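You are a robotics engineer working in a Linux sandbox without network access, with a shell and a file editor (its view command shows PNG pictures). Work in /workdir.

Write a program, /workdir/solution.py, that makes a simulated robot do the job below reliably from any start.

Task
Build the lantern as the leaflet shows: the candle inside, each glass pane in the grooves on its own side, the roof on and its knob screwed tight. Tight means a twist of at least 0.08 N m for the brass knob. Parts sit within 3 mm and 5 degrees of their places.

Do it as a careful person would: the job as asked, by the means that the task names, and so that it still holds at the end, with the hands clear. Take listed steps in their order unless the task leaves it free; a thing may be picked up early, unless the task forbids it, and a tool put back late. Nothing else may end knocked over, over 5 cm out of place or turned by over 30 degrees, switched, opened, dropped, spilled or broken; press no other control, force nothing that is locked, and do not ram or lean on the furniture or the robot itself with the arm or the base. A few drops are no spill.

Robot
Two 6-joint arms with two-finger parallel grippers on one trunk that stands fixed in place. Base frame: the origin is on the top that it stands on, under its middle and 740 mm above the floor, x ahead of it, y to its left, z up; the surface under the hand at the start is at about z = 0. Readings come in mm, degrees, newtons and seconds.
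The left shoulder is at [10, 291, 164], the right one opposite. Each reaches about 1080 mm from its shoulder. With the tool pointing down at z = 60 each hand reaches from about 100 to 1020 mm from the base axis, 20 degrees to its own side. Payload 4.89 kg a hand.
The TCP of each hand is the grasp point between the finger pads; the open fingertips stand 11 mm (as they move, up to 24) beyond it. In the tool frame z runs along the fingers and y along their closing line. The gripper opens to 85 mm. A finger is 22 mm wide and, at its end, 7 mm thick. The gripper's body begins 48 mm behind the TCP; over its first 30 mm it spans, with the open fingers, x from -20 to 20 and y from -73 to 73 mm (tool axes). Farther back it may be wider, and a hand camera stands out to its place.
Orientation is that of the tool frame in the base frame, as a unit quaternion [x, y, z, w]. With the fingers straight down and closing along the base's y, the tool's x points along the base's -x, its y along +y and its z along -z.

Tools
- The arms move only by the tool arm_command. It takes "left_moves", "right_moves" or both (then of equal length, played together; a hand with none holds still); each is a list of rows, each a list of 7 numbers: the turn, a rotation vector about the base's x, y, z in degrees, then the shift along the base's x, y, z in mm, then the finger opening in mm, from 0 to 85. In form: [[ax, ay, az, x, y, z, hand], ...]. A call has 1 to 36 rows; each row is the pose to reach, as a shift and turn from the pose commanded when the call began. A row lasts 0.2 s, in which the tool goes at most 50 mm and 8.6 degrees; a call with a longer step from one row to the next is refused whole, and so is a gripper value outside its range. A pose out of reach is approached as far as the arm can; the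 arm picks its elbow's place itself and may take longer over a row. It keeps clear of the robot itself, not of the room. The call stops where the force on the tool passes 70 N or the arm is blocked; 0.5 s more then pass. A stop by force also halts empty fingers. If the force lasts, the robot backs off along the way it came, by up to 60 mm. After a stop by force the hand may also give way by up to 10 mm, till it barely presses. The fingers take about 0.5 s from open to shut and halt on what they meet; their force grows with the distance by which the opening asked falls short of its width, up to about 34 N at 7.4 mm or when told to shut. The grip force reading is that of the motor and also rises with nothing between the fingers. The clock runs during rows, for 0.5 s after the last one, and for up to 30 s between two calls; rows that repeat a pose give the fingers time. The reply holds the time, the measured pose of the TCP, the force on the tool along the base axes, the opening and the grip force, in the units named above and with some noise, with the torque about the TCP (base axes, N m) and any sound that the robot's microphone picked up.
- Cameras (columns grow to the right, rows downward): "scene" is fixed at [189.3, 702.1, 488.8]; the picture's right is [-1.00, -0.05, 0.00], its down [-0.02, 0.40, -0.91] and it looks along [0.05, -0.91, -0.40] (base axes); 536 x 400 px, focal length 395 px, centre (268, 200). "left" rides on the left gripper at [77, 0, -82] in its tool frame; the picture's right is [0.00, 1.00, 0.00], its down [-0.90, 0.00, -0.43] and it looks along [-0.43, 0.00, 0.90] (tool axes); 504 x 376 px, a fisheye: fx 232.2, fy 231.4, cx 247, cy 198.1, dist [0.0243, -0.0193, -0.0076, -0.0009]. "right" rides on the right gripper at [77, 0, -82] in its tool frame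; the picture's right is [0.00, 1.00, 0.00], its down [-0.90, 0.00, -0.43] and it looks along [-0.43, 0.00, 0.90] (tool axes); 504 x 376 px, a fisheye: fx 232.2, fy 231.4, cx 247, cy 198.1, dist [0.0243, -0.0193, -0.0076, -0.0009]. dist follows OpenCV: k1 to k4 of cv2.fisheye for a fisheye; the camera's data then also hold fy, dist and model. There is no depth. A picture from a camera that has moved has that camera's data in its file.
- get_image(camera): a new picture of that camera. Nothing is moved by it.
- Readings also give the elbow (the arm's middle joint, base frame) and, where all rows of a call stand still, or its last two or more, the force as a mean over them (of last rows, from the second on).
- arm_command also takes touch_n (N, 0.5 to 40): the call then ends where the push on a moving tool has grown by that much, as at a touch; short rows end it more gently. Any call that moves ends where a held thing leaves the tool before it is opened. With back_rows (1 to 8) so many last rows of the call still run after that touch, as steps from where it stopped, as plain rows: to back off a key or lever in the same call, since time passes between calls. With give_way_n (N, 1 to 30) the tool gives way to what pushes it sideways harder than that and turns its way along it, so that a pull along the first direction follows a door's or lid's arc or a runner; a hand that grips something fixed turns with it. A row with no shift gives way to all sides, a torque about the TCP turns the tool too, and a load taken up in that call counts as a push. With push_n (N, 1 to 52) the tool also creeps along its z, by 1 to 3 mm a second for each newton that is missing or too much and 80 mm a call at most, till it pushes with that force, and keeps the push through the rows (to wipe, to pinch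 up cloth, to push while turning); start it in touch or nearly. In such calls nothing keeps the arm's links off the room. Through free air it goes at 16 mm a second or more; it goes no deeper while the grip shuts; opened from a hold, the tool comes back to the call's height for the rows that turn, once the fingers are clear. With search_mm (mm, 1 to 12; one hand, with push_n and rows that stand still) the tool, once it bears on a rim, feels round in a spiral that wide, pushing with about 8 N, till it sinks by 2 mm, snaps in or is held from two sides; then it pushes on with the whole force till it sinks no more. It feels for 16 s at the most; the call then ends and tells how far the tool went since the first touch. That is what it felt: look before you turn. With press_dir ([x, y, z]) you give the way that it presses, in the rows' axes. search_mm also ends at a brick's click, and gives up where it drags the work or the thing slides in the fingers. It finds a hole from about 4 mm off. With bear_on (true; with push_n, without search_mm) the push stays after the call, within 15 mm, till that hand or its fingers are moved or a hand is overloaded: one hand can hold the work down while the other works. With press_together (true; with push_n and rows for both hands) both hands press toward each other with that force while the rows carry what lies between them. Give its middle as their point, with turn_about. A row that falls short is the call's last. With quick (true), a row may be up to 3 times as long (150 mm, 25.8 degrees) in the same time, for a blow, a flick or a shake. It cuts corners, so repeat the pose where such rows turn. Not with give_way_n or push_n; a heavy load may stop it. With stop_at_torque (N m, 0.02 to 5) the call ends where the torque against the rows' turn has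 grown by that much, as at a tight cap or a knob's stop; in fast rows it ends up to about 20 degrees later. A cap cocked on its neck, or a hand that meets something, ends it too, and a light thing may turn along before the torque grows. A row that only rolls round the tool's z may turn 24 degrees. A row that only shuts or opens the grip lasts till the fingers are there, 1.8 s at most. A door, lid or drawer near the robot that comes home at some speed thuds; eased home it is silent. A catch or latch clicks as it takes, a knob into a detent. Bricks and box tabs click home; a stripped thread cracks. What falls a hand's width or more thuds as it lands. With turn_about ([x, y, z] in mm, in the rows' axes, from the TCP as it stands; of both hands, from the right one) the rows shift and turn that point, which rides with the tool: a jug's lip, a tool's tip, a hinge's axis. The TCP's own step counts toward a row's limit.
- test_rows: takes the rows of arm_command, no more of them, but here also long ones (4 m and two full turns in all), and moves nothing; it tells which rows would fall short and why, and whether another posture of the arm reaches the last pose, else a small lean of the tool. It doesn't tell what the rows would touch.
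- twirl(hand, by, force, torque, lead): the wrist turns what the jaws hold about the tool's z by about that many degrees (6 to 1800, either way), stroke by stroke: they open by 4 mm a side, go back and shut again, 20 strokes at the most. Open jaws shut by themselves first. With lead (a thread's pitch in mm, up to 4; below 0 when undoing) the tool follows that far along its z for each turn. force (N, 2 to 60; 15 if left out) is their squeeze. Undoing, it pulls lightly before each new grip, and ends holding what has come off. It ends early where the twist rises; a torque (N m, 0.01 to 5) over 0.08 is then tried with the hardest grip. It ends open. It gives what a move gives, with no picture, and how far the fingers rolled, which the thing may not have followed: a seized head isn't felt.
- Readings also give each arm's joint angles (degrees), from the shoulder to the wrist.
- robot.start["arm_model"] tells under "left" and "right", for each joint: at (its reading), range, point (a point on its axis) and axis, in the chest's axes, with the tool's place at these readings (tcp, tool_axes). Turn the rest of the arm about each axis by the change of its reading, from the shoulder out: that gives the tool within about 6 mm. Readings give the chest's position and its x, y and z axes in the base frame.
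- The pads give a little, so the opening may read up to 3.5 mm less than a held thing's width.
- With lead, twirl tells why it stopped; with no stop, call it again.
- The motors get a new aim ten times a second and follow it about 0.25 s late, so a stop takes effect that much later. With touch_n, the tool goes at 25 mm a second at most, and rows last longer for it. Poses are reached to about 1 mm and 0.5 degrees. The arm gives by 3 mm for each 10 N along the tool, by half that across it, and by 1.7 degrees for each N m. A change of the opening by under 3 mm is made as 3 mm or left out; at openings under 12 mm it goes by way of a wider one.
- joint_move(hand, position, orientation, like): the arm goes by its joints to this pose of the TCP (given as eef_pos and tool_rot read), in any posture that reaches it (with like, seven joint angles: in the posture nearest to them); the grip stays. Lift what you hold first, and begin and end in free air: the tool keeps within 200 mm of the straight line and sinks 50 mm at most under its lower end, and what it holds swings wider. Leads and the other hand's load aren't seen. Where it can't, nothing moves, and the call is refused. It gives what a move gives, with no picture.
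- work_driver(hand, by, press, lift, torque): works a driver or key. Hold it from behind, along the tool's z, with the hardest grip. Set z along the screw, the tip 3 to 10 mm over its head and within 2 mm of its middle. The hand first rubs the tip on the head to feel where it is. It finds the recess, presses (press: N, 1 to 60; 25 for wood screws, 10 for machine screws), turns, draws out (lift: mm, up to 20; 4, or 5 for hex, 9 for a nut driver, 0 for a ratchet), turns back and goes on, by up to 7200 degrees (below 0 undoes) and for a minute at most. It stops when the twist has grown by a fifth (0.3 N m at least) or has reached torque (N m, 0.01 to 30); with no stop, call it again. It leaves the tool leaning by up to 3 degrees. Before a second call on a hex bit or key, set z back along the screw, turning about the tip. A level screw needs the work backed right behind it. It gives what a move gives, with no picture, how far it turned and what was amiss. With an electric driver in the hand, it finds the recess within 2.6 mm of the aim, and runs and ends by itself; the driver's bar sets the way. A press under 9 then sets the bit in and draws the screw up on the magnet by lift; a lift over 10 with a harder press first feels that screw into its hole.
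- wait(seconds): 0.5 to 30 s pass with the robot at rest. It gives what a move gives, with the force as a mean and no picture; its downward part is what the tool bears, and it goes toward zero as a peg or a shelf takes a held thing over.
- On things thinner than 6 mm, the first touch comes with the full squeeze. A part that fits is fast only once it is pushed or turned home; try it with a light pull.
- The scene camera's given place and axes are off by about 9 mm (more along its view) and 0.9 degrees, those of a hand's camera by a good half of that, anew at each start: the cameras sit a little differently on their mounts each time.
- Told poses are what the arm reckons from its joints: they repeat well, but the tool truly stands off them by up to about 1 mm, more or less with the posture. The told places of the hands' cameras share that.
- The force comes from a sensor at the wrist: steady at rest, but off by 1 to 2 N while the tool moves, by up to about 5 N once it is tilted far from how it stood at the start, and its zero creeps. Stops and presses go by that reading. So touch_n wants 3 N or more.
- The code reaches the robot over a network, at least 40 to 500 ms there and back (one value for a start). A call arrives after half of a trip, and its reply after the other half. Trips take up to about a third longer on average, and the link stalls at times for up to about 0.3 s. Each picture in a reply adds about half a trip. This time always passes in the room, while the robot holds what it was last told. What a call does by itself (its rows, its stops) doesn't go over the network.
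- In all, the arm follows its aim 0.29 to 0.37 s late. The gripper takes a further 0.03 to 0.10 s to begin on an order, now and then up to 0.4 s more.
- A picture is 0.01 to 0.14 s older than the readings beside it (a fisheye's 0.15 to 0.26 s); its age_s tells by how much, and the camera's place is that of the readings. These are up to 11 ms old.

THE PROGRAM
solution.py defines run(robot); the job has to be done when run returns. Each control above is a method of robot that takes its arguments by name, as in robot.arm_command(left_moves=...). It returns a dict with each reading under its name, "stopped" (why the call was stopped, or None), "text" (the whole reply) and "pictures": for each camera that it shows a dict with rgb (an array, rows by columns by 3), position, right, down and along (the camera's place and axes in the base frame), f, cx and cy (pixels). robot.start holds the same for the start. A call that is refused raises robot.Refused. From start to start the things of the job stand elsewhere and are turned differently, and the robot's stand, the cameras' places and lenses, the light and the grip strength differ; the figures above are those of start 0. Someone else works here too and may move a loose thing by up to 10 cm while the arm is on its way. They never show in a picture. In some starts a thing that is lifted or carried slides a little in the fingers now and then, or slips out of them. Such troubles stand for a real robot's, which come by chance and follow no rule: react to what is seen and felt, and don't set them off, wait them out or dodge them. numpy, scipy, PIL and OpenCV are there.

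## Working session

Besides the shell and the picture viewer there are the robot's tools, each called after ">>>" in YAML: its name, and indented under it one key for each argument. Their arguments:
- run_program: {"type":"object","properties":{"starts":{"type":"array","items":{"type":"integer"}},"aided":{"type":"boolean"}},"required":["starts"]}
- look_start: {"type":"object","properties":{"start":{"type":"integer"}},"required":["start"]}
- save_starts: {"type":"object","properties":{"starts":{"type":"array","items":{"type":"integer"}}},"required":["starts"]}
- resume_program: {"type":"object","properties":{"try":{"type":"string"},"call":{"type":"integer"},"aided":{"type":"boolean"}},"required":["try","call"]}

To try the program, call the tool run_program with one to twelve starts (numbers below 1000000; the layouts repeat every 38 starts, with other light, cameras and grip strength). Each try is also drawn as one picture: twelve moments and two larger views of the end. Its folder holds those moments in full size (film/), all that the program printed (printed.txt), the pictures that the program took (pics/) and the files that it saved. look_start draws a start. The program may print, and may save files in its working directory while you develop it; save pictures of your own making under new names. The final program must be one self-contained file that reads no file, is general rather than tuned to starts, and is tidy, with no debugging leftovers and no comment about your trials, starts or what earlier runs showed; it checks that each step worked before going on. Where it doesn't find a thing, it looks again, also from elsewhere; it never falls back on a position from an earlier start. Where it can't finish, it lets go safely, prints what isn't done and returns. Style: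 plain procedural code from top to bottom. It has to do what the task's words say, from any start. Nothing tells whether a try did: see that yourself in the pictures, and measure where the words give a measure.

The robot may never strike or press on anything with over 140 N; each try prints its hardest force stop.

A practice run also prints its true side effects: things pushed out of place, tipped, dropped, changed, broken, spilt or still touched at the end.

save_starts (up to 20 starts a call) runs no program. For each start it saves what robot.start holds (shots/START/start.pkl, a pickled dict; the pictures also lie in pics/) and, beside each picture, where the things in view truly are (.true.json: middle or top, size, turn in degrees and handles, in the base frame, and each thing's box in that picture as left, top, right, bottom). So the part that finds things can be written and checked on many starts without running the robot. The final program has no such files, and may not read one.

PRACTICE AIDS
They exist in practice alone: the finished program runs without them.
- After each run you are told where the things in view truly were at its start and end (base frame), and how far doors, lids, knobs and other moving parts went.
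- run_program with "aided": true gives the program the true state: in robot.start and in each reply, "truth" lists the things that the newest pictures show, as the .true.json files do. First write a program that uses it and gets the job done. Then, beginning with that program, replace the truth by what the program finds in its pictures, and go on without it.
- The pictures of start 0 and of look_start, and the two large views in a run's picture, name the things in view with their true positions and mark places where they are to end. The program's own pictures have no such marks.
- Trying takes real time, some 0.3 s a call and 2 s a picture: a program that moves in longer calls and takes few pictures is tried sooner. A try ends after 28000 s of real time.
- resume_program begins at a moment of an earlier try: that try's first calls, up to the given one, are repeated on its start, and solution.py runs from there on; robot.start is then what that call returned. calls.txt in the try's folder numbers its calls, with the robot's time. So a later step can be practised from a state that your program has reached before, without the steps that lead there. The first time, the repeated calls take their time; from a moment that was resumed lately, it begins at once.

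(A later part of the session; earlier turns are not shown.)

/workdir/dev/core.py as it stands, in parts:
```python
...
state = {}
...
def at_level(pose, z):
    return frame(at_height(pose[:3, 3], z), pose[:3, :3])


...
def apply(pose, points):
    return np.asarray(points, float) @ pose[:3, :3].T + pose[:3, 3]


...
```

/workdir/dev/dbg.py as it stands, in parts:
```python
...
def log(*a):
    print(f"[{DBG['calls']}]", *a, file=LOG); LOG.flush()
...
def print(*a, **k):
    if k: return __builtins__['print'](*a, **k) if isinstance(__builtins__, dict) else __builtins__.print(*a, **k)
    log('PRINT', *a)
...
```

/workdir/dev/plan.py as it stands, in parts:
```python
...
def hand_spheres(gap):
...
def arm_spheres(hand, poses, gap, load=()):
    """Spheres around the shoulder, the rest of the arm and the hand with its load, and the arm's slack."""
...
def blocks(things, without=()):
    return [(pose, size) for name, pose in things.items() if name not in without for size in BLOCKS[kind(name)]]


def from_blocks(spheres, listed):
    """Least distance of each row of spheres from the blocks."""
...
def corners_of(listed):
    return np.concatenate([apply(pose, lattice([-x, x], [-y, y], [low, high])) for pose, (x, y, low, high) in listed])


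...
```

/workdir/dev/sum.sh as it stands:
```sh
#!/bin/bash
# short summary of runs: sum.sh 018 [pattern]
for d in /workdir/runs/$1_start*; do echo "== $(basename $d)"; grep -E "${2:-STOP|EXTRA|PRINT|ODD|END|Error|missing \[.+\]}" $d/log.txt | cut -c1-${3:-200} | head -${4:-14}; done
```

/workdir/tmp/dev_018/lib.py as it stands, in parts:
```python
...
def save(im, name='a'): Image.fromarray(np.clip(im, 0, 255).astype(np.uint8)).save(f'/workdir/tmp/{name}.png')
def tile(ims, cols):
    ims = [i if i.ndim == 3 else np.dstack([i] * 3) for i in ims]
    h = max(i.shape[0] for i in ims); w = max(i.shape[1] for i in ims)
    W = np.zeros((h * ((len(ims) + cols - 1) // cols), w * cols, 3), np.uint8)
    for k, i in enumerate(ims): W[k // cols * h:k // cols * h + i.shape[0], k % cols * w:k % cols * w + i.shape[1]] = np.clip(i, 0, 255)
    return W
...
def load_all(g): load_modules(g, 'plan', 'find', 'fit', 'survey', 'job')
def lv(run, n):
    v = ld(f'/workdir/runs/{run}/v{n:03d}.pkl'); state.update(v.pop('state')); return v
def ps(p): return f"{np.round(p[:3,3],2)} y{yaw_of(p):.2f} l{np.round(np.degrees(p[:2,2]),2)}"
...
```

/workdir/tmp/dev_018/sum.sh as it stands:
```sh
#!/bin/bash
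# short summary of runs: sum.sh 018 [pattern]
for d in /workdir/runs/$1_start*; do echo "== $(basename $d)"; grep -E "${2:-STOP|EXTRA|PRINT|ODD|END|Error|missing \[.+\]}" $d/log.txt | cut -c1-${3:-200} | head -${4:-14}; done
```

```bash
cd /workdir; dev/sum.sh 027 "" 190 16; for d in runs/027_start*; do echo $d; grep peck $d/log.txt | sed -E 's/.*peck (.*) off (\[.*\]) -> above ([-0-9.]+).*/\1:\3/' | sed 's/post /p/' | awk -F: '{ if($1==p) printf ",%s",$2; else printf " %s:%s",$1,$2; p=$1} END{print ""}'; done
```

```text
== 027_start56
[239] PRINT At the post 4: something came up with the post 4.
[442] PRINT At the green: the green does not go in.
[459] missing ['green']
[552] PRINT At the roof: the roof is not between the fingers.
[670] EXTRA twirl {'fingers rolled': 890.0, 'strokes': 6}
[678] EXTRA twirl {'fingers rolled': 900.0, 'strokes': 7}
[686] STOP twirl the twist at the wrist rose to the torque asked for
[686] EXTRA twirl {'fingers rolled': 375.0, 'strokes': 5}
[689] PRINT The lantern is built and its knob is tight.
[689] END ok 1378.4 cpu 110
== 027_start57
[185] PRINT At the post 3: something came up with the post 3.
[527] EXTRA twirl {'fingers rolled': 900.0, 'strokes': 6}
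[534] EXTRA twirl {'fingers rolled': 900.0, 'strokes': 6}
[548] STOP twirl the twist at the wrist rose to the torque asked for
[548] EXTRA twirl {'fingers rolled': 361.0, 'strokes': 4}
[551] PRINT The lantern is built and its knob is tight.
[551] END ok 1037.0 cpu 87
== 027_start58
[263] PRINT At the red: something came up with the red.
[542] EXTRA twirl {'fingers rolled': 900.0, 'strokes': 6}
[556] EXTRA twirl {'fingers rolled': 900.0, 'strokes': 6}
[570] STOP twirl the twist at the wrist rose to the torque asked for
[570] EXTRA twirl {'fingers rolled': 328.0, 'strokes': 4}
[573] PRINT The lantern is built and its knob is tight.
[573] END ok 1211.1 cpu 85
== 027_start59
[76] PRINT At the candle: the candle is not where it was.
[131] PRINT At the candle: something came up with the candle.
[593] EXTRA twirl {'fingers rolled': 900.0, 'strokes': 6}
[603] EXTRA twirl {'fingers rolled': 900.0, 'strokes': 6}
[617] STOP twirl the twist at the wrist rose to the torque asked for
[617] EXTRA twirl {'fingers rolled': 336.0, 'strokes': 4}
[620] PRINT The lantern is built and its knob is tight.
[620] END ok 1120.7 cpu 113
== 027_start62
[372] PRINT At the blue: the blue is not where it was.
[466] STOP arm_command stopped in row 4 (left hand): the held thing left the tool; the commanded pose is now the measured one
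[466] PRINT At the roof: the left arm stopped: stopped in row 4 (left hand): the held thing left the tool; the commanded pose is now the measured one.
[582] EXTRA twirl {'fingers rolled': 900.0, 'strokes': 6}
[596] EXTRA twirl {'fingers rolled': 900.0, 'strokes': 6}
[605] STOP twirl the twist at the wrist rose to the torque asked for
[605] EXTRA twirl {'fingers rolled': 358.0, 'strokes': 4}
[608] PRINT The lantern is built and its knob is tight.
[608] END ok 1116.8 cpu 95
== 027_start63
[428] PRINT At the roof: no free way for the left arm.
[430] EXTRA arm_command {'the right upper arm leant on something, up to 4 N': ''}
[445]   ODD {'name': 'copper roof', 'centre': [219.0, 1.0, 304.0], 'size': [120.0, 120.0, 64.0], 'yaw': 86.0, 'tilt': 64, 'foot_top_z': [229.0, 380.0]}
[445]   ODD {'name': 'copper roof', 'centre': [318.0, 281.0, 285.0], 'size': [120.0, 120.0, 64.0], 'yaw': 86.0, 'tilt': 64, 'foot_top_z': [209.0, 361.0]}
[445]   ODD {'name': 'copper roof', 'centre': [449.0, 280.0, 325.0], 'size': [120.0, 120.0, 64.0], 'yaw': 86.0, 'tilt': 64, 'foot_top_z': [249.0, 401.0]}
[445]   ODD {'name': 'copper roof', 'centre': [408.0, 41.0, 325.0], 'size': [120.0, 120.0, 64.0], 'yaw': 86.0, 'tilt': 64, 'foot_top_z': [249.0, 401.0]}
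[445] missing ['roof', 'leaflet']
[513] PRINT At the roof: the base is not where it was.
[530]   ODD {'name': 'copper roof', 'centre': [157.0, -12.0, 300.0], 'size': [120.0, 120.0, 64.0], 'yaw': 82.0, 'tilt': 15, 'foot_top_z': [251.0, 348.0]}
[530]   ODD {'name': 'copper roof', 'centre': [257.0, 268.0, 279.0], 'size': [120.0, 120.0, 64.0], 'yaw': 82.0, 'tilt': 15, 'foot_top_z': [230.0, 327.0]}
[530]   ODD {'name': 'copper roof', 'centre': [387.0, 268.0, 319.0], 'size': [120.0, 120.0, 64.0], 'yaw': 82.0, 'tilt': 15, 'foot_top_z': [271.0, 368.0]}
[530]   ODD {'name': 'copper roof', 'centre': [347.0, 28.0, 319.0], 'size': [120.0, 120.0, 64.0], 'yaw': 82.0, 'tilt': 15, 'foot_top_z': [271.0, 368.0]}
[530] missing ['roof', 'leaflet']
[600] EXTRA twirl {'fingers rolled': 900.0, 'strokes': 6}
[609] EXTRA twirl {'fingers rolled': 900.0, 'strokes': 6}
[617] STOP twirl the twist at the wrist rose to the torque asked for
== 027_start65
[460] EXTRA twirl {'fingers rolled': 900.0, 'strokes': 6}
[468] EXTRA twirl {'fingers rolled': 900.0, 'strokes': 6}
[476] STOP twirl the twist at the wrist rose to the torque asked for
[476] EXTRA twirl {'fingers rolled': 326.0, 'strokes': 4}
[479] PRINT The lantern is built and its knob is tight.
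[479] END ok 899.4 cpu 69
== 027_start67
[381] PRINT At the blue: the blue is not where it was.
[508] PRINT At the knob: the knob is not between the fingers.
[591] EXTRA twirl {'fingers rolled': 900.0, 'strokes': 6}
[605] EXTRA twirl {'fingers rolled': 900.0, 'strokes': 7}
[617] STOP twirl the twist at the wrist rose to the torque asked for
[617] EXTRA twirl {'fingers rolled': 324.0, 'strokes': 4}
[620] PRINT The lantern is built and its knob is tight.
[620] END ok 1224.2 cpu 92
== 027_start68
[263] PRINT At the red: something came up with the red.
[339] PRINT At the red: the red is not to be seen in its place.
[374] missing ['red']
[382] PRINT At the yellow: the yellow is not where it was.
[578] PRINT At the knob: the left arm stopped: stopped in row 6 (left hand): the force on the tool changed by as much as was asked; the commanded pose now lies on the row's line, as far alon
[625] PRINT At the knob: the right arm stopped: stopped in row 6 (right hand): the force on the tool changed by as much as was asked; the commanded pose now lies on the row's line, as far al
[700] EXTRA twirl {'fingers rolled': 890.0, 'strokes': 6}
[708] EXTRA twirl {'fingers rolled': 890.0, 'strokes': 6}
[722] STOP twirl the twist at the wrist rose to the torque asked for
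[722] EXTRA twirl {'fingers rolled': 362.0, 'strokes': 4}
[725] PRINT The lantern is built and its knob is tight.
[725] END ok 1283.2 cpu 131
== 027_start69
[255] PRINT At the red: something came up with the red.
[549] EXTRA twirl {'fingers rolled': 900.0, 'strokes': 6}
[558] EXTRA twirl {'fingers rolled': 900.0, 'strokes': 7}
[571] STOP twirl the twist at the wrist rose to the torque asked for
[571] EXTRA twirl {'fingers rolled': 354.0, 'strokes': 5}
[574] PRINT The lantern is built and its knob is tight.
[574] END ok 1071.3 cpu 86
== 027_start70
[308] PRINT At the red: the red does not go in.
[311] STOP arm_command stopped in row 10 (right hand): the held thing left the tool; the commanded pose is now the measured one
[311] EXTRA arm_command {'heard': 'thud'}
[311] PRINT At the red: the right arm stopped: stopped in row 10 (right hand): the held thing left the tool; the commanded pose is now the measured one.
[329]   ODD {'name': 'glass pane', 'centre': [312.0, -57.0, 8.0], 'size': [82.0, 3.0, 108.0], 'yaw': 175.0, 'tilt': 83, 'foot_top_z': [0.0, 16.0]}
[347]   ODD {'name': 'glass pane', 'centre': [312.0, -57.0, 8.0], 'size': [82.0, 3.0, 108.0], 'yaw': 175.0, 'tilt': 83, 'foot_top_z': [0.0, 16.0]}
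[347] missing ['red']
[347] PRINT At the red: the red is not to be seen.
[366]   ODD {'name': 'glass pane', 'centre': [312.0, -57.0, 8.0], 'size': [82.0, 3.0, 108.0], 'yaw': 175.0, 'tilt': 83, 'foot_top_z': [0.0, 16.0]}
[384]   ODD {'name': 'glass pane', 'centre': [312.0, -57.0, 8.0], 'size': [82.0, 3.0, 108.0], 'yaw': 175.0, 'tilt': 83, 'foot_top_z': [0.0, 16.0]}
[384] missing ['red']
[384] PRINT At the red: the red is not to be seen.
[403]   ODD {'name': 'glass pane', 'centre': [312.0, -57.0, 8.0], 'size': [82.0, 3.0, 108.0], 'yaw': 175.0, 'tilt': 83, 'foot_top_z': [0.0, 16.0]}
[421]   ODD {'name': 'glass pane', 'centre': [312.0, -57.0, 8.0], 'size': [82.0, 3.0, 108.0], 'yaw': 175.0, 'tilt': 83, 'foot_top_z': [0.0, 16.0]}
[421] missing ['red']
[421] PRINT At the red: the red is not to be seen.
== 027_start71
[68] missing ['green']
[330] PRINT At the green: the green is not to be seen.
[515] EXTRA twirl {'fingers rolled': 900.0, 'strokes': 6}
[529] EXTRA twirl {'fingers rolled': 900.0, 'strokes': 7}
[537] STOP twirl the twist at the wrist rose to the torque asked for
[537] EXTRA twirl {'fingers rolled': 346.0, 'strokes': 5}
[540] PRINT The lantern is built and its knob is tight.
[540] END ok 1004.0 cpu 83
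runs/027_start56
 candle:0.2 p1:0.3 p2:1.0 p3:0.3 p4:-0.2 red:-2.5 yellow:-3.7 green:16.3,14.1,13.5,-0.2 blue:2.7 roof:-1.5 knob:-0.5
runs/027_start57
 candle:0.1 p1:1.4 p2:0.2 p3:0.6 p4:0.4 red:110.0,-0.6 yellow:-1.3 green:-1.0 blue:-1.1 roof:-0.7 knob:-0.5
runs/027_start58
 candle:-0.3 p1:0.0 p2:-0.3 p3:0.1 p4:0.3 red:-1.5 yellow:-1.8 green:-2.1 blue:-2.1 roof:-0.9 knob:3.2,-0.2
runs/027_start59
 candle:2.7,2.5,2.5,2.5 p1:-0.1 p2:0.9 p3:0.7 p4:0.5 red:0.2 yellow:-0.2 green:-0.0 blue:0.1 roof:-0.2 knob:0.1
runs/027_start62
 candle:0.0 p1:-0.3 p2:1.3 p3:0.7 p4:0.9 red:-1.5 yellow:-1.1 green:-1.3 blue:-0.8 roof:-0.4 knob:-0.3
runs/027_start63
 candle:-0.1 p1:-0.0 p2:0.4 p3:1.2 p4:1.4 red:-0.7 yellow:-1.3 green:-1.0 blue:0.1 roof:7.6,8.0,7.9,7.9,7.4,7.6,7.6,7.8,-1.0 knob:5.2,0.3
runs/027_start65
 candle:1.8 p1:-0.2 p2:1.7 p3:-0.3 p4:0.7 red:-2.2 yellow:-2.6 green:-2.1 blue:-2.1 roof:-0.2 knob:-0.6
runs/027_start67
 candle:0.1 p1:1.8 p2:-0.1 p3:0.7 p4:0.9 red:-0.8 yellow:-3.4 green:-0.6 blue:-1.0 roof:-0.7 knob:0.1
runs/027_start68
 candle:-0.2 p1:0.3 p2:1.0 p3:23.6,5.7 p4:0.7 red:-1.1 yellow:-0.4 green:-0.1 blue:-0.6 roof:-1.9 knob:-0.4
runs/027_start69
 candle:0.2 p1:0.9 p2:-0.8 p3:-0.2 p4:-0.1 red:117.1,2.0 yellow:-0.2 green:0.9 blue:0.0 roof:-1.4 knob:-0.4
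runs/027_start70
 candle:0.1 p1:2.0 p2:0.3 p3:0.8 p4:1.3 red:25.2,17.5
runs/027_start71
 candle:-0.4 p1:15.4,-0.1 p2:0.0 p3:0.6 p4:0.1 red:1.6 yellow:-2.1 green:0.8 blue:-1.7 roof:-0.5 knob:0.2
```

```bash
cd /workdir; python - <<'E'
import glob,re,numpy as np,collections
D=collections.defaultdict(list); S=collections.defaultdict(list)
for d in sorted(glob.glob('runs/027_start*')):
    name=None;w=[]
    for l in open(d+'/log.txt'):
        m=re.search(r'TAKE (\w+)',l)
        if m: name=m[1];w=[]
        m=re.search(r'weight ([-\d.]+)',l)
        if m:
            w.append(float(m[1]))
            if len(w)==2: D[name if name not in('red','green','blue','yellow') else 'pane'].append(round(w[1]-w[0],1))
        m=re.search(r'shows (red|green|blue|yellow) \w+ ([\d.]+)',l)
        if m: S[m[1]].append(round(float(m[2]),2))
for k,v in D.items(): print(k,sorted(v))
for k,v in S.items(): print(k,sorted(v))
E
grep -B8 "came up" runs/027_start5[67]/log.txt runs/027_start6[89]/log.txt -h | cut -c1-210 | grep -v grooves | grep -E "weight|ends|PRINT"
```

```text
candle [0.6, 0.7, 0.8, 0.8, 0.9, 1.0, 1.0, 1.0, 1.1, 1.1, 1.1, 1.4, 1.7]
post [0.2, 0.2, 0.4, 0.5, 0.5, 0.5, 0.6, 0.6, 0.6, 0.6, 0.6, 0.6, 0.6, 0.6, 0.7, 0.7, 0.7, 0.7, 0.8, 0.8, 0.8, 0.8, 0.9, 0.9, 0.9, 0.9, 0.9, 0.9, 0.9, 1.0, 1.0, 1.0, 1.0, 1.1, 1.1, 1.1, 1.1, 1.2, 1.2, 1.2, 1.2, 1.3, 1.3, 1.3, 1.4, 1.4, 1.6, 1.6, 1.8, 1.9]
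pane [0.7, 0.7, 0.7, 0.7, 0.8, 0.8, 0.8, 1.0, 1.0, 1.0, 1.1, 1.2, 1.2, 1.2, 1.2, 1.2, 1.2, 1.2, 1.2, 1.2, 1.3, 1.3, 1.3, 1.3, 1.3, 1.3, 1.3, 1.3, 1.4, 1.4, 1.4, 1.4, 1.4, 1.4, 1.5, 1.5, 1.6, 1.6, 1.6, 1.7, 1.7, 1.8, 1.8, 1.8, 1.8, 2.0, 2.2, 2.5]
roof [1.8, 2.1, 2.1, 2.1, 2.2, 2.3, 2.3, 2.5, 2.6, 2.7, 2.8, 3.0]
knob [1.0, 1.0, 1.2, 1.3, 1.5, 1.5, 1.6, 1.7, 1.7, 1.8, 1.9]
red [0.0, 0.0, 0.0, 0.0, 0.0, 0.0, 0.0, 0.0, 0.18, 0.32, 0.36, 0.36, 0.36, 0.37, 0.37, 0.42, 0.42, 0.44, 0.55, 0.57]
yellow [0.5, 0.51, 0.51, 0.51, 0.51, 0.56, 0.57, 0.57, 0.57, 0.57, 0.57]
green [0.4, 0.51, 0.51, 0.51, 0.54, 0.55, 0.57, 0.57, 0.57, 0.57, 0.57]
blue [0.41, 0.45, 0.46, 0.47, 0.48, 0.51, 0.55, 0.56, 0.56, 0.59, 0.61]
[231]   weight -0.2
[235]   ends post 4 v47 d[0. 0.] pitch -0.0 | err [-0.7 -0.4 -0. ] yaw 0.5 tilt 0
[237]   weight 1.6
[239] PRINT At the post 4: something came up with the post 4.
[177]   weight -1.4
[181]   ends post 3 v39 d[-0.6  0. ] pitch 0.0 | err [ 0.3 -0.3  0. ] yaw 0.6 tilt 0
[183]   weight 0.5
[185] PRINT At the post 3: something came up with the post 3.
[255]   weight -0.0
[259]   ends red v51 d[ 0.9 -0.1] pitch -0.0 | err [ 0.1 -1.1 -0.1] yaw 0.2 tilt 1
[261]   weight 2.0
[263] PRINT At the red: something came up with the red.
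[247]   weight -0.2
[251]   ends red v51 d[ 0.6 -0.1] pitch -0.0 | err [ 0.6 -1.7 -0.1] yaw -0.1 tilt 0
[253]   weight 2.0
[255] PRINT At the red: something came up with the red.
```

```bash
cd /workdir; awk '/TAKE red/{p=1} p' runs/027_start70/log.txt | head -44 | cut -c1-230; python dev/slides.py 027 2>&1 | tail -40
```

```text
[249] TAKE red cpu 56
[249]   plan yellow 11.5 left lean 0
[249]   plan green 4.7 left lean 15
[249]   plan blue 11.5 left lean 0
[249]   plan yellow 11.5 left lean 0
[249]   plan green 4.7 left lean 15
[249]   plan blue 11.5 left lean 0
[249]   plan yellow 11.5 left lean 0
[249]   plan green 4.7 left lean 15
[249]   plan blue 11.5 left lean 0
[249]   plan yellow 11.5 left lean 0
[249]   plan green 4.7 left lean 15
[249]   plan blue 11.5 left lean 0
[255]   found red score 0.82 moved 1.2 q0.81 [208.23 297.89   5.99] y70.93 l[ 0.98 -0.35] | err [ 0.2  0.6 -0. ] yaw -0.1 tilt 2
[255]   fit red v[49] s2 q[0.81] d[-0.02 -0.08  0.  ] r[ 1.    0.   -0.01] [208.3  297.84   5.99] y70.92 l[ 0.94 -0.33] | err [ 0.2  0.5 -0. ] yaw -0.1 tilt 2
[259]   fit red v[49, 50] s2 q[0.84 0.51] d[-0.01 -0.02 -0.  ] r[ 0.03  0.   -0.01] [208.31 297.83   5.99] y70.91 l[ 0.97 -0.33] | err [ 0.2  0.5 -0. ] yaw -0.1 tilt 2
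[263]   weight -0.4
[267]   ends red v51 d[ 0.9 -0.1] pitch -0.0 | err [ 0.3  1.1 -0.1] yaw -0.1 tilt 0
[267]   fit red v[51] s0 q[0.79] d[-0.   -0.45  0.  ] r[-0.22 -0.   -0.27] [210.71 298.     5.85] y70.64 l[-0.16  0.03] | err [ 0.6  1.  -0.1] yaw -0.4 tilt 0
[269]   weight 0.8
[269] PUT right grip [ -1.45   0.05 102.95] y-179.73 l[0.06 0.22]
[273]   ends red v52 d[-0.   1.2] pitch 3.8 | err [ 0.  -0.4 23.6] yaw 0.1 tilt 1
[273]   fit red v[52] s0 q[0.46] d[-0.    0.52  0.  ] r[ 0.15  0.   -0.21] [204.31  90.35 163.75] y48.93 l[2.59 2.68] | err [-0.3 -0.1 23.6] yaw -0.1 tilt 1
[273]   fit base v[52] s4 q[0.81] d[0.09 0.08 0.  ] r[ 0.   0.  -0.2] [169.32  47.73   0.  ] y49.06 l[0. 0.] | err [-0.7 -0.3 -0. ] yaw 0.1 tilt 0
[277]   ends red v53 d[-0.1  0.3] pitch 0.0 | err [-0.8 -1.1 23.3] yaw -0.1 tilt 4
[277]   fit red v[53] s0 q[0.6] d[ 0.   -0.18 -0.  ] r[ 0.   0.  -0.3] [192.4   27.82 164.27] y48.59 l[-0.01 -0.06] | err [-0.6 -1.2 23.3] yaw -0.4 tilt 4
[277]   fit base v[53] s1.0 q[0.94] d[-0.15 -0.2   0.  ] r[0.   0.   0.07] [169.38  47.49   0.  ] y49.13 l[0. 0.] | err [-0.6 -0.5 -0. ] yaw 0.1 tilt 0
[277]   fit post 4 v[53] s0.3 q[0.89] d[-0.13  0.15  0.  ] r[-0.06  0.05 -0.35] [173.77 -15.98   4.  ] y48.78 l[-0.01  0.08] | err [-0.2  0.1 -0. ] yaw -1.2 tilt 0
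[277]   fit post 2 v[53] s0.3 q[1.] d[0.03 0.18 0.  ] r[-0.22  0.17 -0.03] [232.71  51.96   4.  ] y139.10 l[-0.27 -0.05] | err [-0.6 -0.1 -0. ] yaw 0.1 tilt 0
[287]   peck red off [-2.5 -0.2] -> above 25.2 r t474.4 p[202.2, 16.2, 148.5] F[0.5, 1.1, 0.6] T[-0.13, 0.01, 0.01] gap 2.8
[292]   ends red v54 d[-0.1 -7.2] pitch 0.2 | err [-0.7 -0.3 16.3] yaw -1.0 tilt 2
[292]   fit red v[54] s0 q[0.55] d[-0.    0.11  0.  ] r[-0.    0.    0.18] [207.89  94.61 155.26] y49.21 l[0.31 0.19] | err [-0.8 -0.2 16.3] yaw -0.8 tilt 2
[292]   fit base v[54] s4 q[0.86] d[ 1.94 -0.67  0.  ] r[0.   0.   1.09] [171.16  48.52   0.  ] y50.22 l[0. 0.] | err [ 0.2  0.5 -0. ] yaw 0.2 tilt 0
[296]   ends red v55 d[ 0.  -0.3] pitch 0.2 | err [-0.3 -0.8 16. ] yaw -0.8 tilt 2
[296]   fit red v[55] s0 q[0.72] d[ 0.   -0.24  0.  ] r[-0.07 -0.   -0.25] [193.79  27.61 163.97] y49.94 l[0.03 0.55] | err [-0.2 -0.9 16. ] yaw -1.1 tilt 2
[296]   fit base v[55] s1.0 q[0.93] d[-0.27 -0.14  0.  ] r[ 0.    0.   -0.01] [171.09  48.22   0.  ] y50.22 l[0. 0.] | err [ 0.1  0.2 -0. ] yaw 0.2 tilt 0
[296]   fit post 2 v[55] s0.3 q[1.] d[0.08 0.17 0.  ] r[-0.13  0.1  -0.3 ] [234.3   53.93   4.  ] y139.91 l[-0.16 -0.04] | err [-0.9 -0.1 -0. ] yaw -0.1 tilt 0
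[296]   fit post 4 v[55] s0.3 q[0.81] d[-0.02  0.11  0.  ] r[-0.04  0.14 -0.39] [176.78 -15.1    4.  ] y49.82 l[0.06 0.13] | err [-0.2  0.  -0. ] yaw -0.2 tilt 0
[307]   peck red off [-0.4 -0.5] -> above 17.5 r t516.5 p[203.5, 17.4, 148.3] F[0.0, 1.5, 0.9] T[-0.18, -0.01, 0.0] gap 2.8
[308] PRINT At the red: the red does not go in.
[308] STOCK r t522.5 p[203.5, 17.8, 252.1] F[0.6, 1.6, -0.6] T[-0.24, 0.09, 0.0] gap 2.8 red
[311] STOP arm_command stopped in row 10 (right hand): the held thing left the tool; the commanded pose is now the measured one
[311] EXTRA arm_command {'heard': 'thud'}
[311] PRINT At the red: the right arm stopped: stopped in row 10 (right hand): the held thing left the tool; the commanded pose is now the measured one.
027_start56 yellow#71 d[-0.   0.4  6.4] tilt0 lean0/0; green#77 d[-0.4 -0.4 15.8] tilt0 lean0/1; roof#110 d[ 1.9 -0.5  3.5] tilt0 lean14/15
027_start57 
027_start58 yellow#69 d[0.3 0.5 8.2] tilt0 lean0/0; roof#87 d[-0.  -0.4  4.8] tilt0 lean1/0
027_start59 
027_start62 
027_start63 roof#78 d[ 6.3  0.5 -0.2] tilt64 lean0/15; roof#79 d[ 6.9  0.3 -0.7] tilt64 lean0/15; roof#80 d[ 6.4 -0.6 -1. ] tilt64 lean0/15; roof#81 d[ 7.1  0.3 -1. ] tilt64 lean0/15; roof#82 d[ 7.   1.  -1.1] tilt49 lean15/15; roof#83 d[0.3 0.3 4.7] tilt15 lean1/15
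027_start65 candle#22 d[ 0.2 -0.3  5.5] tilt0 lean0/0; yellow#58 d[1.6 0.6 5. ] tilt1 lean0/0; blue#71 d[-0.   0.5  4. ] tilt1 lean1/0
027_start67 
027_start68 post 3#40 d[-0.2 -0.  11.6] tilt0 lean0/0; post 4#46 d[-0.7  0.3  4.3] tilt1 lean0/0
027_start69 green#75 d[0.9 0.1 3. ] tilt1 lean15/15; roof#87 d[-0.4 -0.2  2. ] tilt0 lean0/0
027_start70 post 1#28 d[0.7 0.3 2.5] tilt0 lean0/0; red#52 d[ 1.4 -0.1 22.5] tilt1 lean0/0
027_start71 candle#22 d[0.8 0.1 3.9] tilt0 lean0/0; post 3#41 d[-0.8 -0.6  2.1] tilt0 lean0/0
```

```bash
cd /workdir; awk '/TAKE roof/{p=1} p' runs/027_start63/log.txt | grep -v ODD | awk '!/found|plan/' | head -48 | cut -c1-200; sed -n '425,432p' runs/027_start63/calls.txt | cut -c1-200
```

```text
[412] TAKE roof cpu 65
[416]   fit roof v[75] s2 q[0.85] d[-0.   -0.02  0.  ] r[ 0.    0.   -0.01] [  67.17 -204.03    0.  ] y4.31 l[0. 0.] | err [ 1.2 -0.   0. ] yaw 0.3 tilt 0
[420]   fit roof v[76] s2 q[0.79] d[-1.41 -0.7   0.  ] r[ 0.    0.   -0.23] [  65.82 -204.83    0.  ] y4.09 l[0. 0.] | err [-0.2 -0.8  0. ] yaw 0.1 tilt 0
[422]   weight -0.8
[426]   fit roof v[77] s1.2 q[0.98] d[ 0.76 -0.54 -0.61] r[-0.18  0.01  0.08] [  66.55 -204.82   -0.62] y4.22 l[-0.05  0.03] | err [ 0.5 -0.8 -0.6] yaw 0.2 tilt 0
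[426]   fit roof v[77] s1.2 q[1.] d[ 0.64 -0.57 -0.53] r[-0.18  0.01  0.06] [  66.43 -204.86   -0.83] y4.20 l[-0.05  0.03] | err [ 0.4 -0.8 -0.8] yaw 0.2 tilt 0
[426]   fit roof v[77] s1.2 q[0.89] d[ 0.69 -0.48 -0.58] r[-0.19  0.01  0.13] [  66.56 -204.76   -0.58] y4.27 l[-0.15  0.02] | err [ 0.5 -0.7 -0.6] yaw 0.3 tilt 0
[426]   fit roof v[77] s1.2 q[1.] d[ 0.81 -0.57 -0.62] r[-0.18  0.01  0.06] [  66.52 -204.85   -0.63] y4.20 l[0.05 0.03] | err [ 0.5 -0.8 -0.6] yaw 0.2 tilt 0
[426]   fit roof v[77] s1.2 q[0.71] d[ 0.62  0.07 -0.14] r[0.02 0.   0.09] [  66.37 -204.22   -0.14] y4.22 l[-0.04 -0.17] | err [ 0.3 -0.3 -0.1] yaw 0.2 tilt 0
[428]   weight 1.3
[428] PUT left grip [ 1.86  0.38 58.83] y0.04 l[-14.67   0.18]
[428] PRINT At the roof: no free way for the left arm.
[428] STOCK l t729.9 p[68.1, -203.7, 81.3] F[-0.8, -0.3, -1.3] T[0.03, -0.12, -0.01] gap 28.1 roof
[430] EXTRA arm_command {'the right upper arm leant on something, up to 4 N': ''}
[445] FIND [78, 79, 80, 81]
[445] missing ['roof', 'leaflet']
[445] PUT left grip [ 1.86  0.38 58.83] y0.04 l[-14.67   0.18]
[449]   fit roof v[82] s0.4 q[0.05] d[-5.26  0.12  3.62] r[0.12 6.18 3.75] [296.54  66.75 165.68] y-173.39 l[-6.11 -0.01] | err [ 8.1 -0.3  3.5] yaw 9.6 tilt 49
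[449]   fit roof v[82] s0.4 q[0.] d[0. 0. 0.] r[-0. -0. -0.] [291.27  66.59 156.07] y-177.18 l[0.07 0.37] | err [ 6.3 -0.2 -5.9] yaw 5.8 tilt 49
[449]   fit roof v[82] s0.4 q[0.] d[-0. -0.  0.] r[0. 0. 0.] [282.95  66.18 162.81] y-177.18 l[10.    0.86] | err [ 3.5 -0.3  0.3] yaw 5.8 tilt 49
[449]   fit roof v[82] s0.4 q[0.53] d[-5.42  0.67  4.75] r[ 0.58  5.56 -3.29] [304.14  66.59 168.4 ] y179.45 l[-15.29   0.36] | err [10.6 -0.2  5.2] yaw 2.5 tilt 49
[449]   fit roof v[82] s0.4 q[0.] d[0. 0. 0.] r[-0. -0.  0.] [291.27  66.59 162.07] y-177.18 l[0.07 0.37] | err [ 6.3 -0.2  0.1] yaw 5.8 tilt 49
[449]   fit base v[82] s4 q[0.52] d[-0.01  0.15  0.  ] r[0.   0.   0.29] [139.92  58.05   0.  ] y3.23 l[0. 0.] | err [-0.1 -0.9  0. ] yaw 0.2 tilt 0
[453]   fit roof v[83] s0.4 q[0.59] d[10.89 -0.18 -7.19] r[  0.67 -12.69  -4.24] [128.17  57.73 147.97] y178.51 l[12.4   1.24] | err [1.1 0.4 0.2] yaw 0.5 tilt 15
[453]   fit roof v[83] s0.4 q[0.6] d[10.66  0.15 -1.47] r[  0.63 -11.33  -3.99] [128.4   57.46 147.7 ] y178.79 l[11.07  1.2 ] | err [0.6 0.1 0.1] yaw 0.8 tilt 15
[453]   fit roof v[83] s0.4 q[0.91] d[ 3.   -0.22 -9.62] r[-0.38 -5.43 -5.56] [126.15  57.06 146.94] y177.10 l[15.01  1.11] | err [ 0.5 -0.3 -1.2] yaw -0.9 tilt 15
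[453]   fit roof v[83] s0.4 q[0.22] d[ 3.45 -0.16 -5.22] r[-0.36 -2.98  3.2 ] [144.83  59.15 150.21] y-173.82 l[-7.08 -0.85] | err [6.9 0.7 3. ] yaw 8.2 tilt 15
[453]   fit roof v[83] s0.4 q[0.05] d[ 0.21  0.67 -0.07] r[ 0.15 -0.   -0.49] [138.86  57.49 155.13] y-177.50 l[-0.17  0.53] | err [ 4.8 -0.2  8.1] yaw 4.5 tilt 15
[456]   peck roof off [-1.6  1. ] -> above 7.6 l t778.9 p[135.1, 58.1, 196.5] F[-0.3, -1.4, -1.3] T[0.16, -0.04, 0.03] gap 27.5
[465]   peck roof off [-0.6  0.1] -> above 8.0 l t791.7 p[134.2, 57.4, 196.9] F[0.0, -0.9, -0.6] T[0.16, -0.03, 0.01] gap 27.5
[474]   peck roof off [-3.5  0.3] -> above 7.9 l t804.2 p[137.0, 58.2, 196.8] F[-0.3, -0.8, -0.3] T[0.14, -0.09, 0.02] gap 27.5
[477]   peck roof off [-2.   0.9] -> above 7.9 l t809.4 p[135.3, 58.8, 196.8] F[-0.4, -1.0, 0.5] T[0.18, -0.08, 0.02] gap 27.5
[485]   peck roof off [-2.4 -0.5] -> above 7.4 l t820.9 p[136.7, 56.7, 196.3] F[-0.1, -1.1, -1.0] T[0.12, 0.0, 0.03] gap 27.5
[492]   peck roof off [-0.1  0.5] -> above 7.6 l t831.2 p[133.8, 57.5, 196.5] F[-0.1, -1.1, -1.1] T[0.12, 0.0, 0.03] gap 27.5
[499]   peck roof off [-4.4  0.5] -> above 7.6 l t841.2 p[138.1, 58.3, 196.5] F[0.2, -0.7, -1.0] T[0.06, 0.03, 0.0] gap 27.5
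[508]   peck roof off [-1.7  0.5] -> above 7.8 l t854.0 p[135.2, 57.7, 196.7] F[0.1, -0.8, -0.8] T[0.07, 0.04, 0.03] gap 27.5
[513]   fit roof v[84] s0.4 q[1.] d[-0.06 -0.23  0.31] r[-0.1   0.05 -0.05] [290.81  89.5  161.42] y-176.57 l[-0.01  0.44] | err [ 0.8 -0.3 -1.6] yaw -0.6 tilt 1
[513]   fit roof v[84] s0.4 q[1.] d[-0.06 -0.18  6.29] r[-0.1   0.04 -0.04] [290.82  89.5  161.39] y-176.57 l[-0.01  0.44] | err [ 0.8 -0.3 -1.6] yaw -0.6 tilt 1
[513]   fit roof v[84] s0.4 q[1.] d[-8.22 -1.52  1.04] r[-1.64  9.87 -0.05] [290.79  89.5  161.4 ] y-176.57 l[0.04 0.45] | err [ 0.8 -0.2 -1.6] yaw -0.6 tilt 1
[513]   fit roof v[84] s0.4 q[1.] d[8.1  1.07 1.04] r[ 1.44 -9.77 -0.03] [290.83  89.51 161.43] y-176.56 l[-0.08  0.42] | err [ 0.8 -0.3 -1.6] yaw -0.6 tilt 1
[513]   fit roof v[84] s0.4 q[1.] d[-0.14 -0.25  0.13] r[-0.07 -0.01 -0.06] [290.89  89.52 161.23] y-176.58 l[0.04 0.48] | err [ 0.9 -0.2 -1.8] yaw -0.6 tilt 1
[513]   fit base v[84] s4 q[0.3] d[-3.85  1.96  0.  ] r[ 0.    0.   -1.48] [135.96  59.8    0.  ] y1.76 l[0. 0.] | err [10.  -0.2  0. ] yaw -7.2 tilt 0
[513] PRINT At the roof: the base is not where it was.
[513] STOCK l t859.9 p[286.6, 89.2, 225.0] F[0.4, -0.6, -1.2] T[0.03, 0.05, 0.01] gap 27.5 roof
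[530] FIND [85, 86, 87, 88]
[530] missing ['roof', 'leaflet']
[530] PUT left grip [ 4.38  0.59 63.77] y9.17 l[-14.38  -1.85]
[534]   fit roof v[89] s0.4 q[0.95] d[ 0.15 -0.    0.17] r[ 0.03 -0.17 -0.01] [272.44 107.67 161.89] y-170.27 l[0.28 0.45] | err [ 0.6 -0.1 -1.1] yaw -0.3 tilt 1
425 725.9 s wait
426 726.1 s get_image
427 728.6 s arm_command
428 729.9 s wait
429 732.2 s wait
430 735.0 s arm_command
431 741.4 s arm_command
432 742.6 s wait
```

```bash
cd /workdir; awk '/TAKE roof/{p=1} p' runs/027_start56/log.txt | grep -v ODD | awk '!/found|plan/' | head -12 | cut -c1-200; echo; awk '/TAKE knob/{p=1} p' runs/027_start68/log.txt | grep -v ODD | head -24 | cut -c1-200; echo;  awk '/TAKE knob/{p=1} p' runs/027_start67/log.txt | grep -v ODD | head -18 | cut -c1-200
```

```text
[540] TAKE roof cpu 94
[544]   fit roof v[96] s2 q[0.84] d[0.   0.03 0.  ] r[ 0.  0. -0.] [ 110.05 -247.79    0.  ] y30.61 l[0. 0.] | err [ 0.  -0.8  0. ] yaw -0.4 tilt 0
[548]   fit roof v[97] s2 q[0.97] d[-0.16  0.17  0.  ] r[ 0.    0.   -0.16] [ 109.82 -247.73    0.  ] y30.44 l[0. 0.] | err [-0.2 -0.7  0. ] yaw -0.6 tilt 0
[550]   weight 1.3
[552] PRINT At the roof: the roof is not between the fingers.
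[552] STOCK l t990.6 p[109.6, -247.3, 80.7] F[-0.1, 0.8, -1.7] T[-0.15, -0.05, 0.02] gap 5.6 roof
[588] FIND [98, 99, 100, 101, 102, 103, 104, 105]
[588] missing []
[588] TAKE roof cpu 104
[592]   fit roof v[106] s2 q[0.93] d[-0.01  0.    0.  ] r[ 0.    0.   -0.01] [ 110.48 -246.67    0.  ] y30.50 l[0. 0.] | err [0.5 1.3 0. ] yaw -0.5 tilt 0
[596]   fit roof v[107] s2 q[0.83] d[-0.49 -0.8   0.  ] r[0.   0.   0.37] [ 110.47 -247.61    0.  ] y30.88 l[0. 0.] | err [ 0.5  0.4 -0. ] yaw -0.1 tilt 0
[598]   weight 0.6

[567] TAKE knob cpu 112
[567]   plan knob 11.4 left lean 0
[571]   found knob score 0.79 moved 0.3 q1.00 [246.84 -85.13   0.  ] y0.00 l[0. 0.] | err [-0.2  0.9  0. ] yaw 0.0 tilt 0
[571]   fit knob v[108] s2 q[1.] d[-0.    0.01  0.  ] r[0. 0. 0.] [246.84 -85.12   0.  ] y0.00 l[0. 0.] | err [-0.2  0.9  0. ] yaw 0.0 tilt 0
[575]   fit knob v[109] s2 q[0.99] d[-0.41 -0.54  0.  ] r[0. 0. 0.] [246.43 -85.66   0.  ] y0.00 l[0. 0.] | err [-0.6  0.3  0. ] yaw 0.0 tilt 0
[577]   weight -0.3
[578] PRINT At the knob: the left arm stopped: stopped in row 6 (left hand): the force on the tool changed by as much as was asked; the commanded pose now lies on the row's line, as far along as the t
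[578] STOCK l t916.3 p[246.5, -85.8, 53.2] F[-0.5, -0.6, 0.6] T[0.07, -0.09, 0.0] gap 45.1 None
[613] FIND [110, 111, 112, 113, 114, 115, 116, 117]
[613]   found base score 0.94 moved 2.5 q0.75 [257.29  38.14   0.  ] y17.21 l[0. 0.] | err [-0.7  0.1  0. ] yaw 0.2 tilt 0
[613]   found knob score 0.81 moved 3.8 q0.94 [246.43 -85.13   0.  ] y0.00 l[0. 0.] | err [-0.6  0.9  0. ] yaw 0.0 tilt 0
[613] missing []
[613] TAKE knob cpu 120
[613]   plan knob 11.0 right lean 0
[617]   found knob score 0.81 moved 0.3 q1.00 [246.34 -85.38   0.  ] y0.00 l[0. 0.] | err [-0.7  0.6  0. ] yaw 0.0 tilt 0
[617]   fit knob v[118] s2 q[1.] d[-0.01 -0.01  0.  ] r[0. 0. 0.] [246.34 -85.39   0.  ] y0.00 l[0. 0.] | err [-0.7  0.6  0. ] yaw 0.0 tilt 0
[621]   fit knob v[119] s2 q[0.95] d[-0.13 -0.63  0.  ] r[0. 0. 0.] [246.2  -86.02   0.  ] y0.00 l[0. 0.] | err [-0.8 -0.   0. ] yaw 0.0 tilt 0
[624]   weight -0.3
[625] PRINT At the knob: the right arm stopped: stopped in row 6 (right hand): the force on the tool changed by as much as was asked; the commanded pose now lies on the row's line, as far along as the
[625] STOCK r t985.0 p[246.5, -86.1, 53.0] F[-0.4, -0.9, 0.9] T[0.09, -0.05, -0.01] gap 44.9 None
[660] FIND [120, 121, 122, 123, 124, 125, 126, 127]
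[660]   found base score 0.93 moved 2.7 q0.81 [257.57  38.19   0.  ] y17.13 l[0. 0.] | err [-0.4  0.2  0. ] yaw 0.1 tilt 0
[660]   found knob score 0.71 moved 3.5 q0.89 [246.2  -85.24   0.  ] y0.00 l[0. 0.] | err [-0.8  0.8  0. ] yaw 0.0 tilt 0
[660] missing []

[492] TAKE knob cpu 80
[492]   plan knob 10.0 right lean 0
[498]   found knob score 0.84 moved 0.7 q0.88 [112.37 169.6    0.  ] y0.00 l[0. 0.] | err [-0.6 -0.4  0. ] yaw 0.0 tilt 0
[498]   fit knob v[89] s2 q[0.89] d[-0.01 -0.02  0.  ] r[0. 0. 0.] [112.37 169.58   0.  ] y0.00 l[0. 0.] | err [-0.6 -0.4  0. ] yaw 0.0 tilt 0
[502]   fit knob v[90] s2 q[0.93] d[-0.92  0.75  0.  ] r[0. 0. 0.] [111.45 170.33   0.  ] y0.00 l[0. 0.] | err [-1.6  0.3  0. ] yaw 0.0 tilt 0
[506]   weight -0.7
[508] PRINT At the knob: the knob is not between the fingers.
[508] STOCK r t894.8 p[111.9, 170.2, 27.5] F[0.4, 0.4, 0.7] T[-0.07, 0.04, 0.02] gap 0.0 knob
[544] FIND [91, 92, 93, 94, 95, 96, 97, 98]
[544]   found base score 0.90 moved 2.8 q0.69 [324.2  -50.82   0.  ] y17.52 l[0. 0.] | err [-0.8  0.2  0. ] yaw 0.5 tilt 0
[544]   found knob score 0.84 moved 1.9 q0.91 [122.08 236.32   0.  ] y0.00 l[0. 0.] | err [-0.9  0.3  0. ] yaw 0.0 tilt 0
[544] missing []
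[544] TAKE knob cpu 89
[544]   plan knob 9.3 right lean 0
[550]   found knob score 0.84 moved 0.6 q1.00 [121.52 236.56   0.  ] y0.00 l[0. 0.] | err [-1.5  0.6  0. ] yaw 0.0 tilt 0
[550]   fit knob v[99] s2 q[1.] d[-0. -0.  0.] r[0. 0. 0.] [121.52 236.56   0.  ] y0.00 l[0. 0.] | err [-1.5  0.6  0. ] yaw 0.0 tilt 0
[554]   fit knob v[100] s2 q[0.91] d[-0.08 -0.54  0.  ] r[0. 0. 0.] [121.44 236.02   0.  ] y0.00 l[0. 0.] | err [-1.6  0.   0. ] yaw 0.0 tilt 0
[556]   weight -0.9
```

```bash
cd /workdir; cat > dev/t.py <<'E'
from lib import *
load_all(globals())
for n,h in ((109,'left'),(119,'right')):
    v=lv('027_start68',n); T=v['tool']; T=at_level(T,53); print(h,ps(T), 'roof',ps(state['things']['roof']))
    c=corners_of(blocks({'roof':state['things']['roof']})[:1]); print(apply(np.linalg.inv(T),c))
    up,lo,tool,sl=arm_spheres(h,T[None],45)
    for k,s in enumerate(tool[0]):
        d=from_blocks(s[None,None],blocks(state['things'],['knob']))[0]
        if d<20: print(hand_spheres(45)[k],d)
    print({k:ps(p) for k,p in state['things'].items() if k not in state['built']})
save(tile([lv('027_start68',n)['rgb'] for n in (109,119,128,129)],2))
E
python dev/t.py; cat dev/feas.py | head -70
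```

```text
left [246.7 -85.6  53. ] y-90.22 l[ 0.16 -0.07] roof [258.71  38.1  125.  ] y107.10 l[0. 0.]
[[ -84.23  -86.88  -71.86]
 [ -84.21  -86.92  -85.86]
 [ -48.52   27.68  -72.14]
 [ -48.5    27.64  -86.14]
 [-198.79  -51.17  -72.09]
 [-198.78  -51.21  -86.09]
 [-163.08   63.4   -72.37]
 [-163.06   63.36  -86.37]]
{'tray of red': '[218.49 213.52   0.  ] y91.12 l[0. 0.]', 'tray of yellow': '[398.33 139.36   0.  ] y97.02 l[0. 0.]', 'tray of green': '[214.75 327.19   0.  ] y90.22 l[0. 0.]', 'tray of blue': '[407.19  26.09   0.  ] y97.37 l[0. 0.]', 'rack of post 1': '[ 363.96 -255.59    0.  ] y70.77 l[0. 0.]', 'rack of post 2': '[ 413.3  -120.21    0.  ] y70.84 l[0. 0.]', 'rack of post 3': '[ 396.49 -165.65    0.  ] y70.29 l[0. 0.]', 'rack of post 4': '[ 380.28 -209.93    0.  ] y70.43 l[0. 0.]', 'leaflet': '[586. -44. 133.] y-86.00 l[-46.24  -3.23]', 'base': '[258.71  38.1    0.  ] y17.10 l[0. 0.]', 'knob': '[246.84 -85.12   0.  ] y0.00 l[0. 0.]'}
right [245.6 -85.6  53. ] y-59.96 l[0.14 0.25] roof [257.29  38.14 125.  ] y107.21 l[0. 0.]
[[ -29.63 -117.56  -71.41]
 [ -29.66 -117.62  -85.41]
 [ -56.27   -0.56  -71.85]
 [ -56.31   -0.62  -85.85]
 [-146.63 -144.2   -70.99]
 [-146.67 -144.26  -84.99]
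 [-173.27  -27.2   -71.43]
 [-173.31  -27.26  -85.43]]
{'tray of red': '[218.49 213.52   0.  ] y91.12 l[0. 0.]', 'tray of yellow': '[398.33 139.36   0.  ] y97.02 l[0. 0.]', 'tray of green': '[214.75 327.19   0.  ] y90.22 l[0. 0.]', 'tray of blue': '[407.19  26.09   0.  ] y97.37 l[0. 0.]', 'rack of post 1': '[ 363.96 -255.59    0.  ] y70.77 l[0. 0.]', 'rack of post 2': '[ 413.3  -120.21    0.  ] y70.84 l[0. 0.]', 'rack of post 3': '[ 396.49 -165.65    0.  ] y70.29 l[0. 0.]', 'rack of post 4': '[ 380.28 -209.93    0.  ] y70.43 l[0. 0.]', 'leaflet': '[586. -44. 133.] y-86.00 l[-46.24  -3.23]', 'base': '[257.29  38.14   0.  ] y17.21 l[0. 0.]', 'knob': '[246.34 -85.39   0.  ] y0.00 l[0. 0.]'}
from lib import *
import core
PANES = ("red", "yellow", "green", "blue")
exec(open('/workdir/dev/plan.py').read())
def world(s):
    T = things(s); W = {}
    for t in T:
        c, y = vec(*t['centre']), t['yaw']; n = t['name']
        if n == 'lantern base': W['base'] = standing(at_height(c, 0), y)
        if n == 'battery candle': W['candle'] = standing(at_height(c, 0), y)
        if n == 'brass knob': W['knob'] = standing(at_height(c, 0), y)
        if n == 'copper roof': W['roof'] = standing(at_height(c, 0), y)
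        if n == 'post holder':
            W['rack'] = standing(at_height(c, 0), y)
            for i in range(4): W[f'post {i}'] = standing(apply(W['rack'], vec(-72 + 48 * i, 0, 6)), y + 180 + 90 * (i % 2))
        if n == 'lantern leaflet': W['leaflet'] = standing(c, y) @ frame([0, 0, 0], turn([54, 0, 0]))
    H = sorted([t for t in T if t['name'] == 'pane holder'], key=lambda t: t['centre'][0])
    for i, (t, names) in enumerate(zip(H, (('green', 'red'), ('yellow', 'blue')))):
        W[f'tray {i}'] = standing(at_height(t['centre'], 0), t['yaw'])
        for n, x in zip(names, (-57, 57)): W[n] = standing(apply(W[f'tray {i}'], vec(x, 0, 6)), t['yaw'])
    return W
def grip(z, yaw, tilt=0): return pointing_down([0, 0, z], yaw) @ frame([0, 0, 0], turn([0, tilt, 0]))
if __name__ == '__main__':
  for h in HANDS: state[h] = {'shoulder': vec(60, 420 * SIDE[h], 164)}
  for h in HANDS: state[h]['aim'] = parked(h)
  for s in range(38):
    W = state['things'] = world(s); out = []
    if len(W) < 16: print(s, 'missing', len(W)); 
    def best(name, z, yaws, targets, gap, lift):
        res = {}
        for tilt in (0, -15, 15, -30):
            for h in HANDS:
                b = -99
                for y in yaws:
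                    g = grip(z, y, tilt); p = W[name] @ g
                    c1 = clearance(h, [shifted(p, UP * d) for d in (0, 25, 50, lift)], gap, [name, 'tray 0', 'tray 1', 'rack'] if kind(name) in ('pane', 'post') else [name]).min()
                    if c1 <= b: continue
                    wo = [n for n in W if (kind(n) in ('post', 'pane', 'base', 'roof', 'candle') and np.linalg.norm(W[n][:2, 3] - W['base'][:2, 3]) < 70) or n == name]
                    c2 = max(clearance(h, [shifted(t @ g, UP * d) for d in (0, 50, 120)], gap, wo).min() for t in targets)
                    b = max(b, min(c1, c2))
                res[h] = b
            if max(res.values()) > 3: break
        h = max(res, key=res.get)
        if tilt or res[h] < 10: out.append(f"{name}: tilt {tilt} L{res['left']:.0f} R{res['right']:.0f}")
        W[name] = targets[0]
    B = W['base']
    if 'candle' in W: best('candle', 30, range(0, 360, 30), [B @ standing([0, 0, 22], a) for a in range(0, 360, 30)], 55, 100)
    for i in range(4): best(f'post {i}', 118, [90 * (i % 2), 90 * (i % 2) + 180], [B @ standing(spin(90 * i) @ vec(-45, -45, 4), 90 * i)], 34, 140)
    bestk = None
    import copy
    W0 = dict(W); o0 = list(out); allo = []
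    for k in range(4):
        W.update(W0); out[:] = []
        for i, n in enumerate(PANES):
            if n in W: best(n, 102, [0, 180], [B @ standing(spin(90 * (i + k)) @ vec(0, -45, 22), 90 * (i + k) + f) for f in (0, 180)], 24, 150)
        allo.append(list(out))
    out[:] = o0 + min(allo, key=len) + [str([len(a) for a in allo])]
    best('roof', 55, range(0, 360, 90), [B @ standing([0, 0, 130], a) for a in range(0, 360, 90)], 50, 170)
    if 'knob' in W: best('knob', 29, range(0, 360, 30), [B @ standing([0, 0, 182], a) for a in range(0, 360, 90)], 45, 150)
    print(s, out)
```

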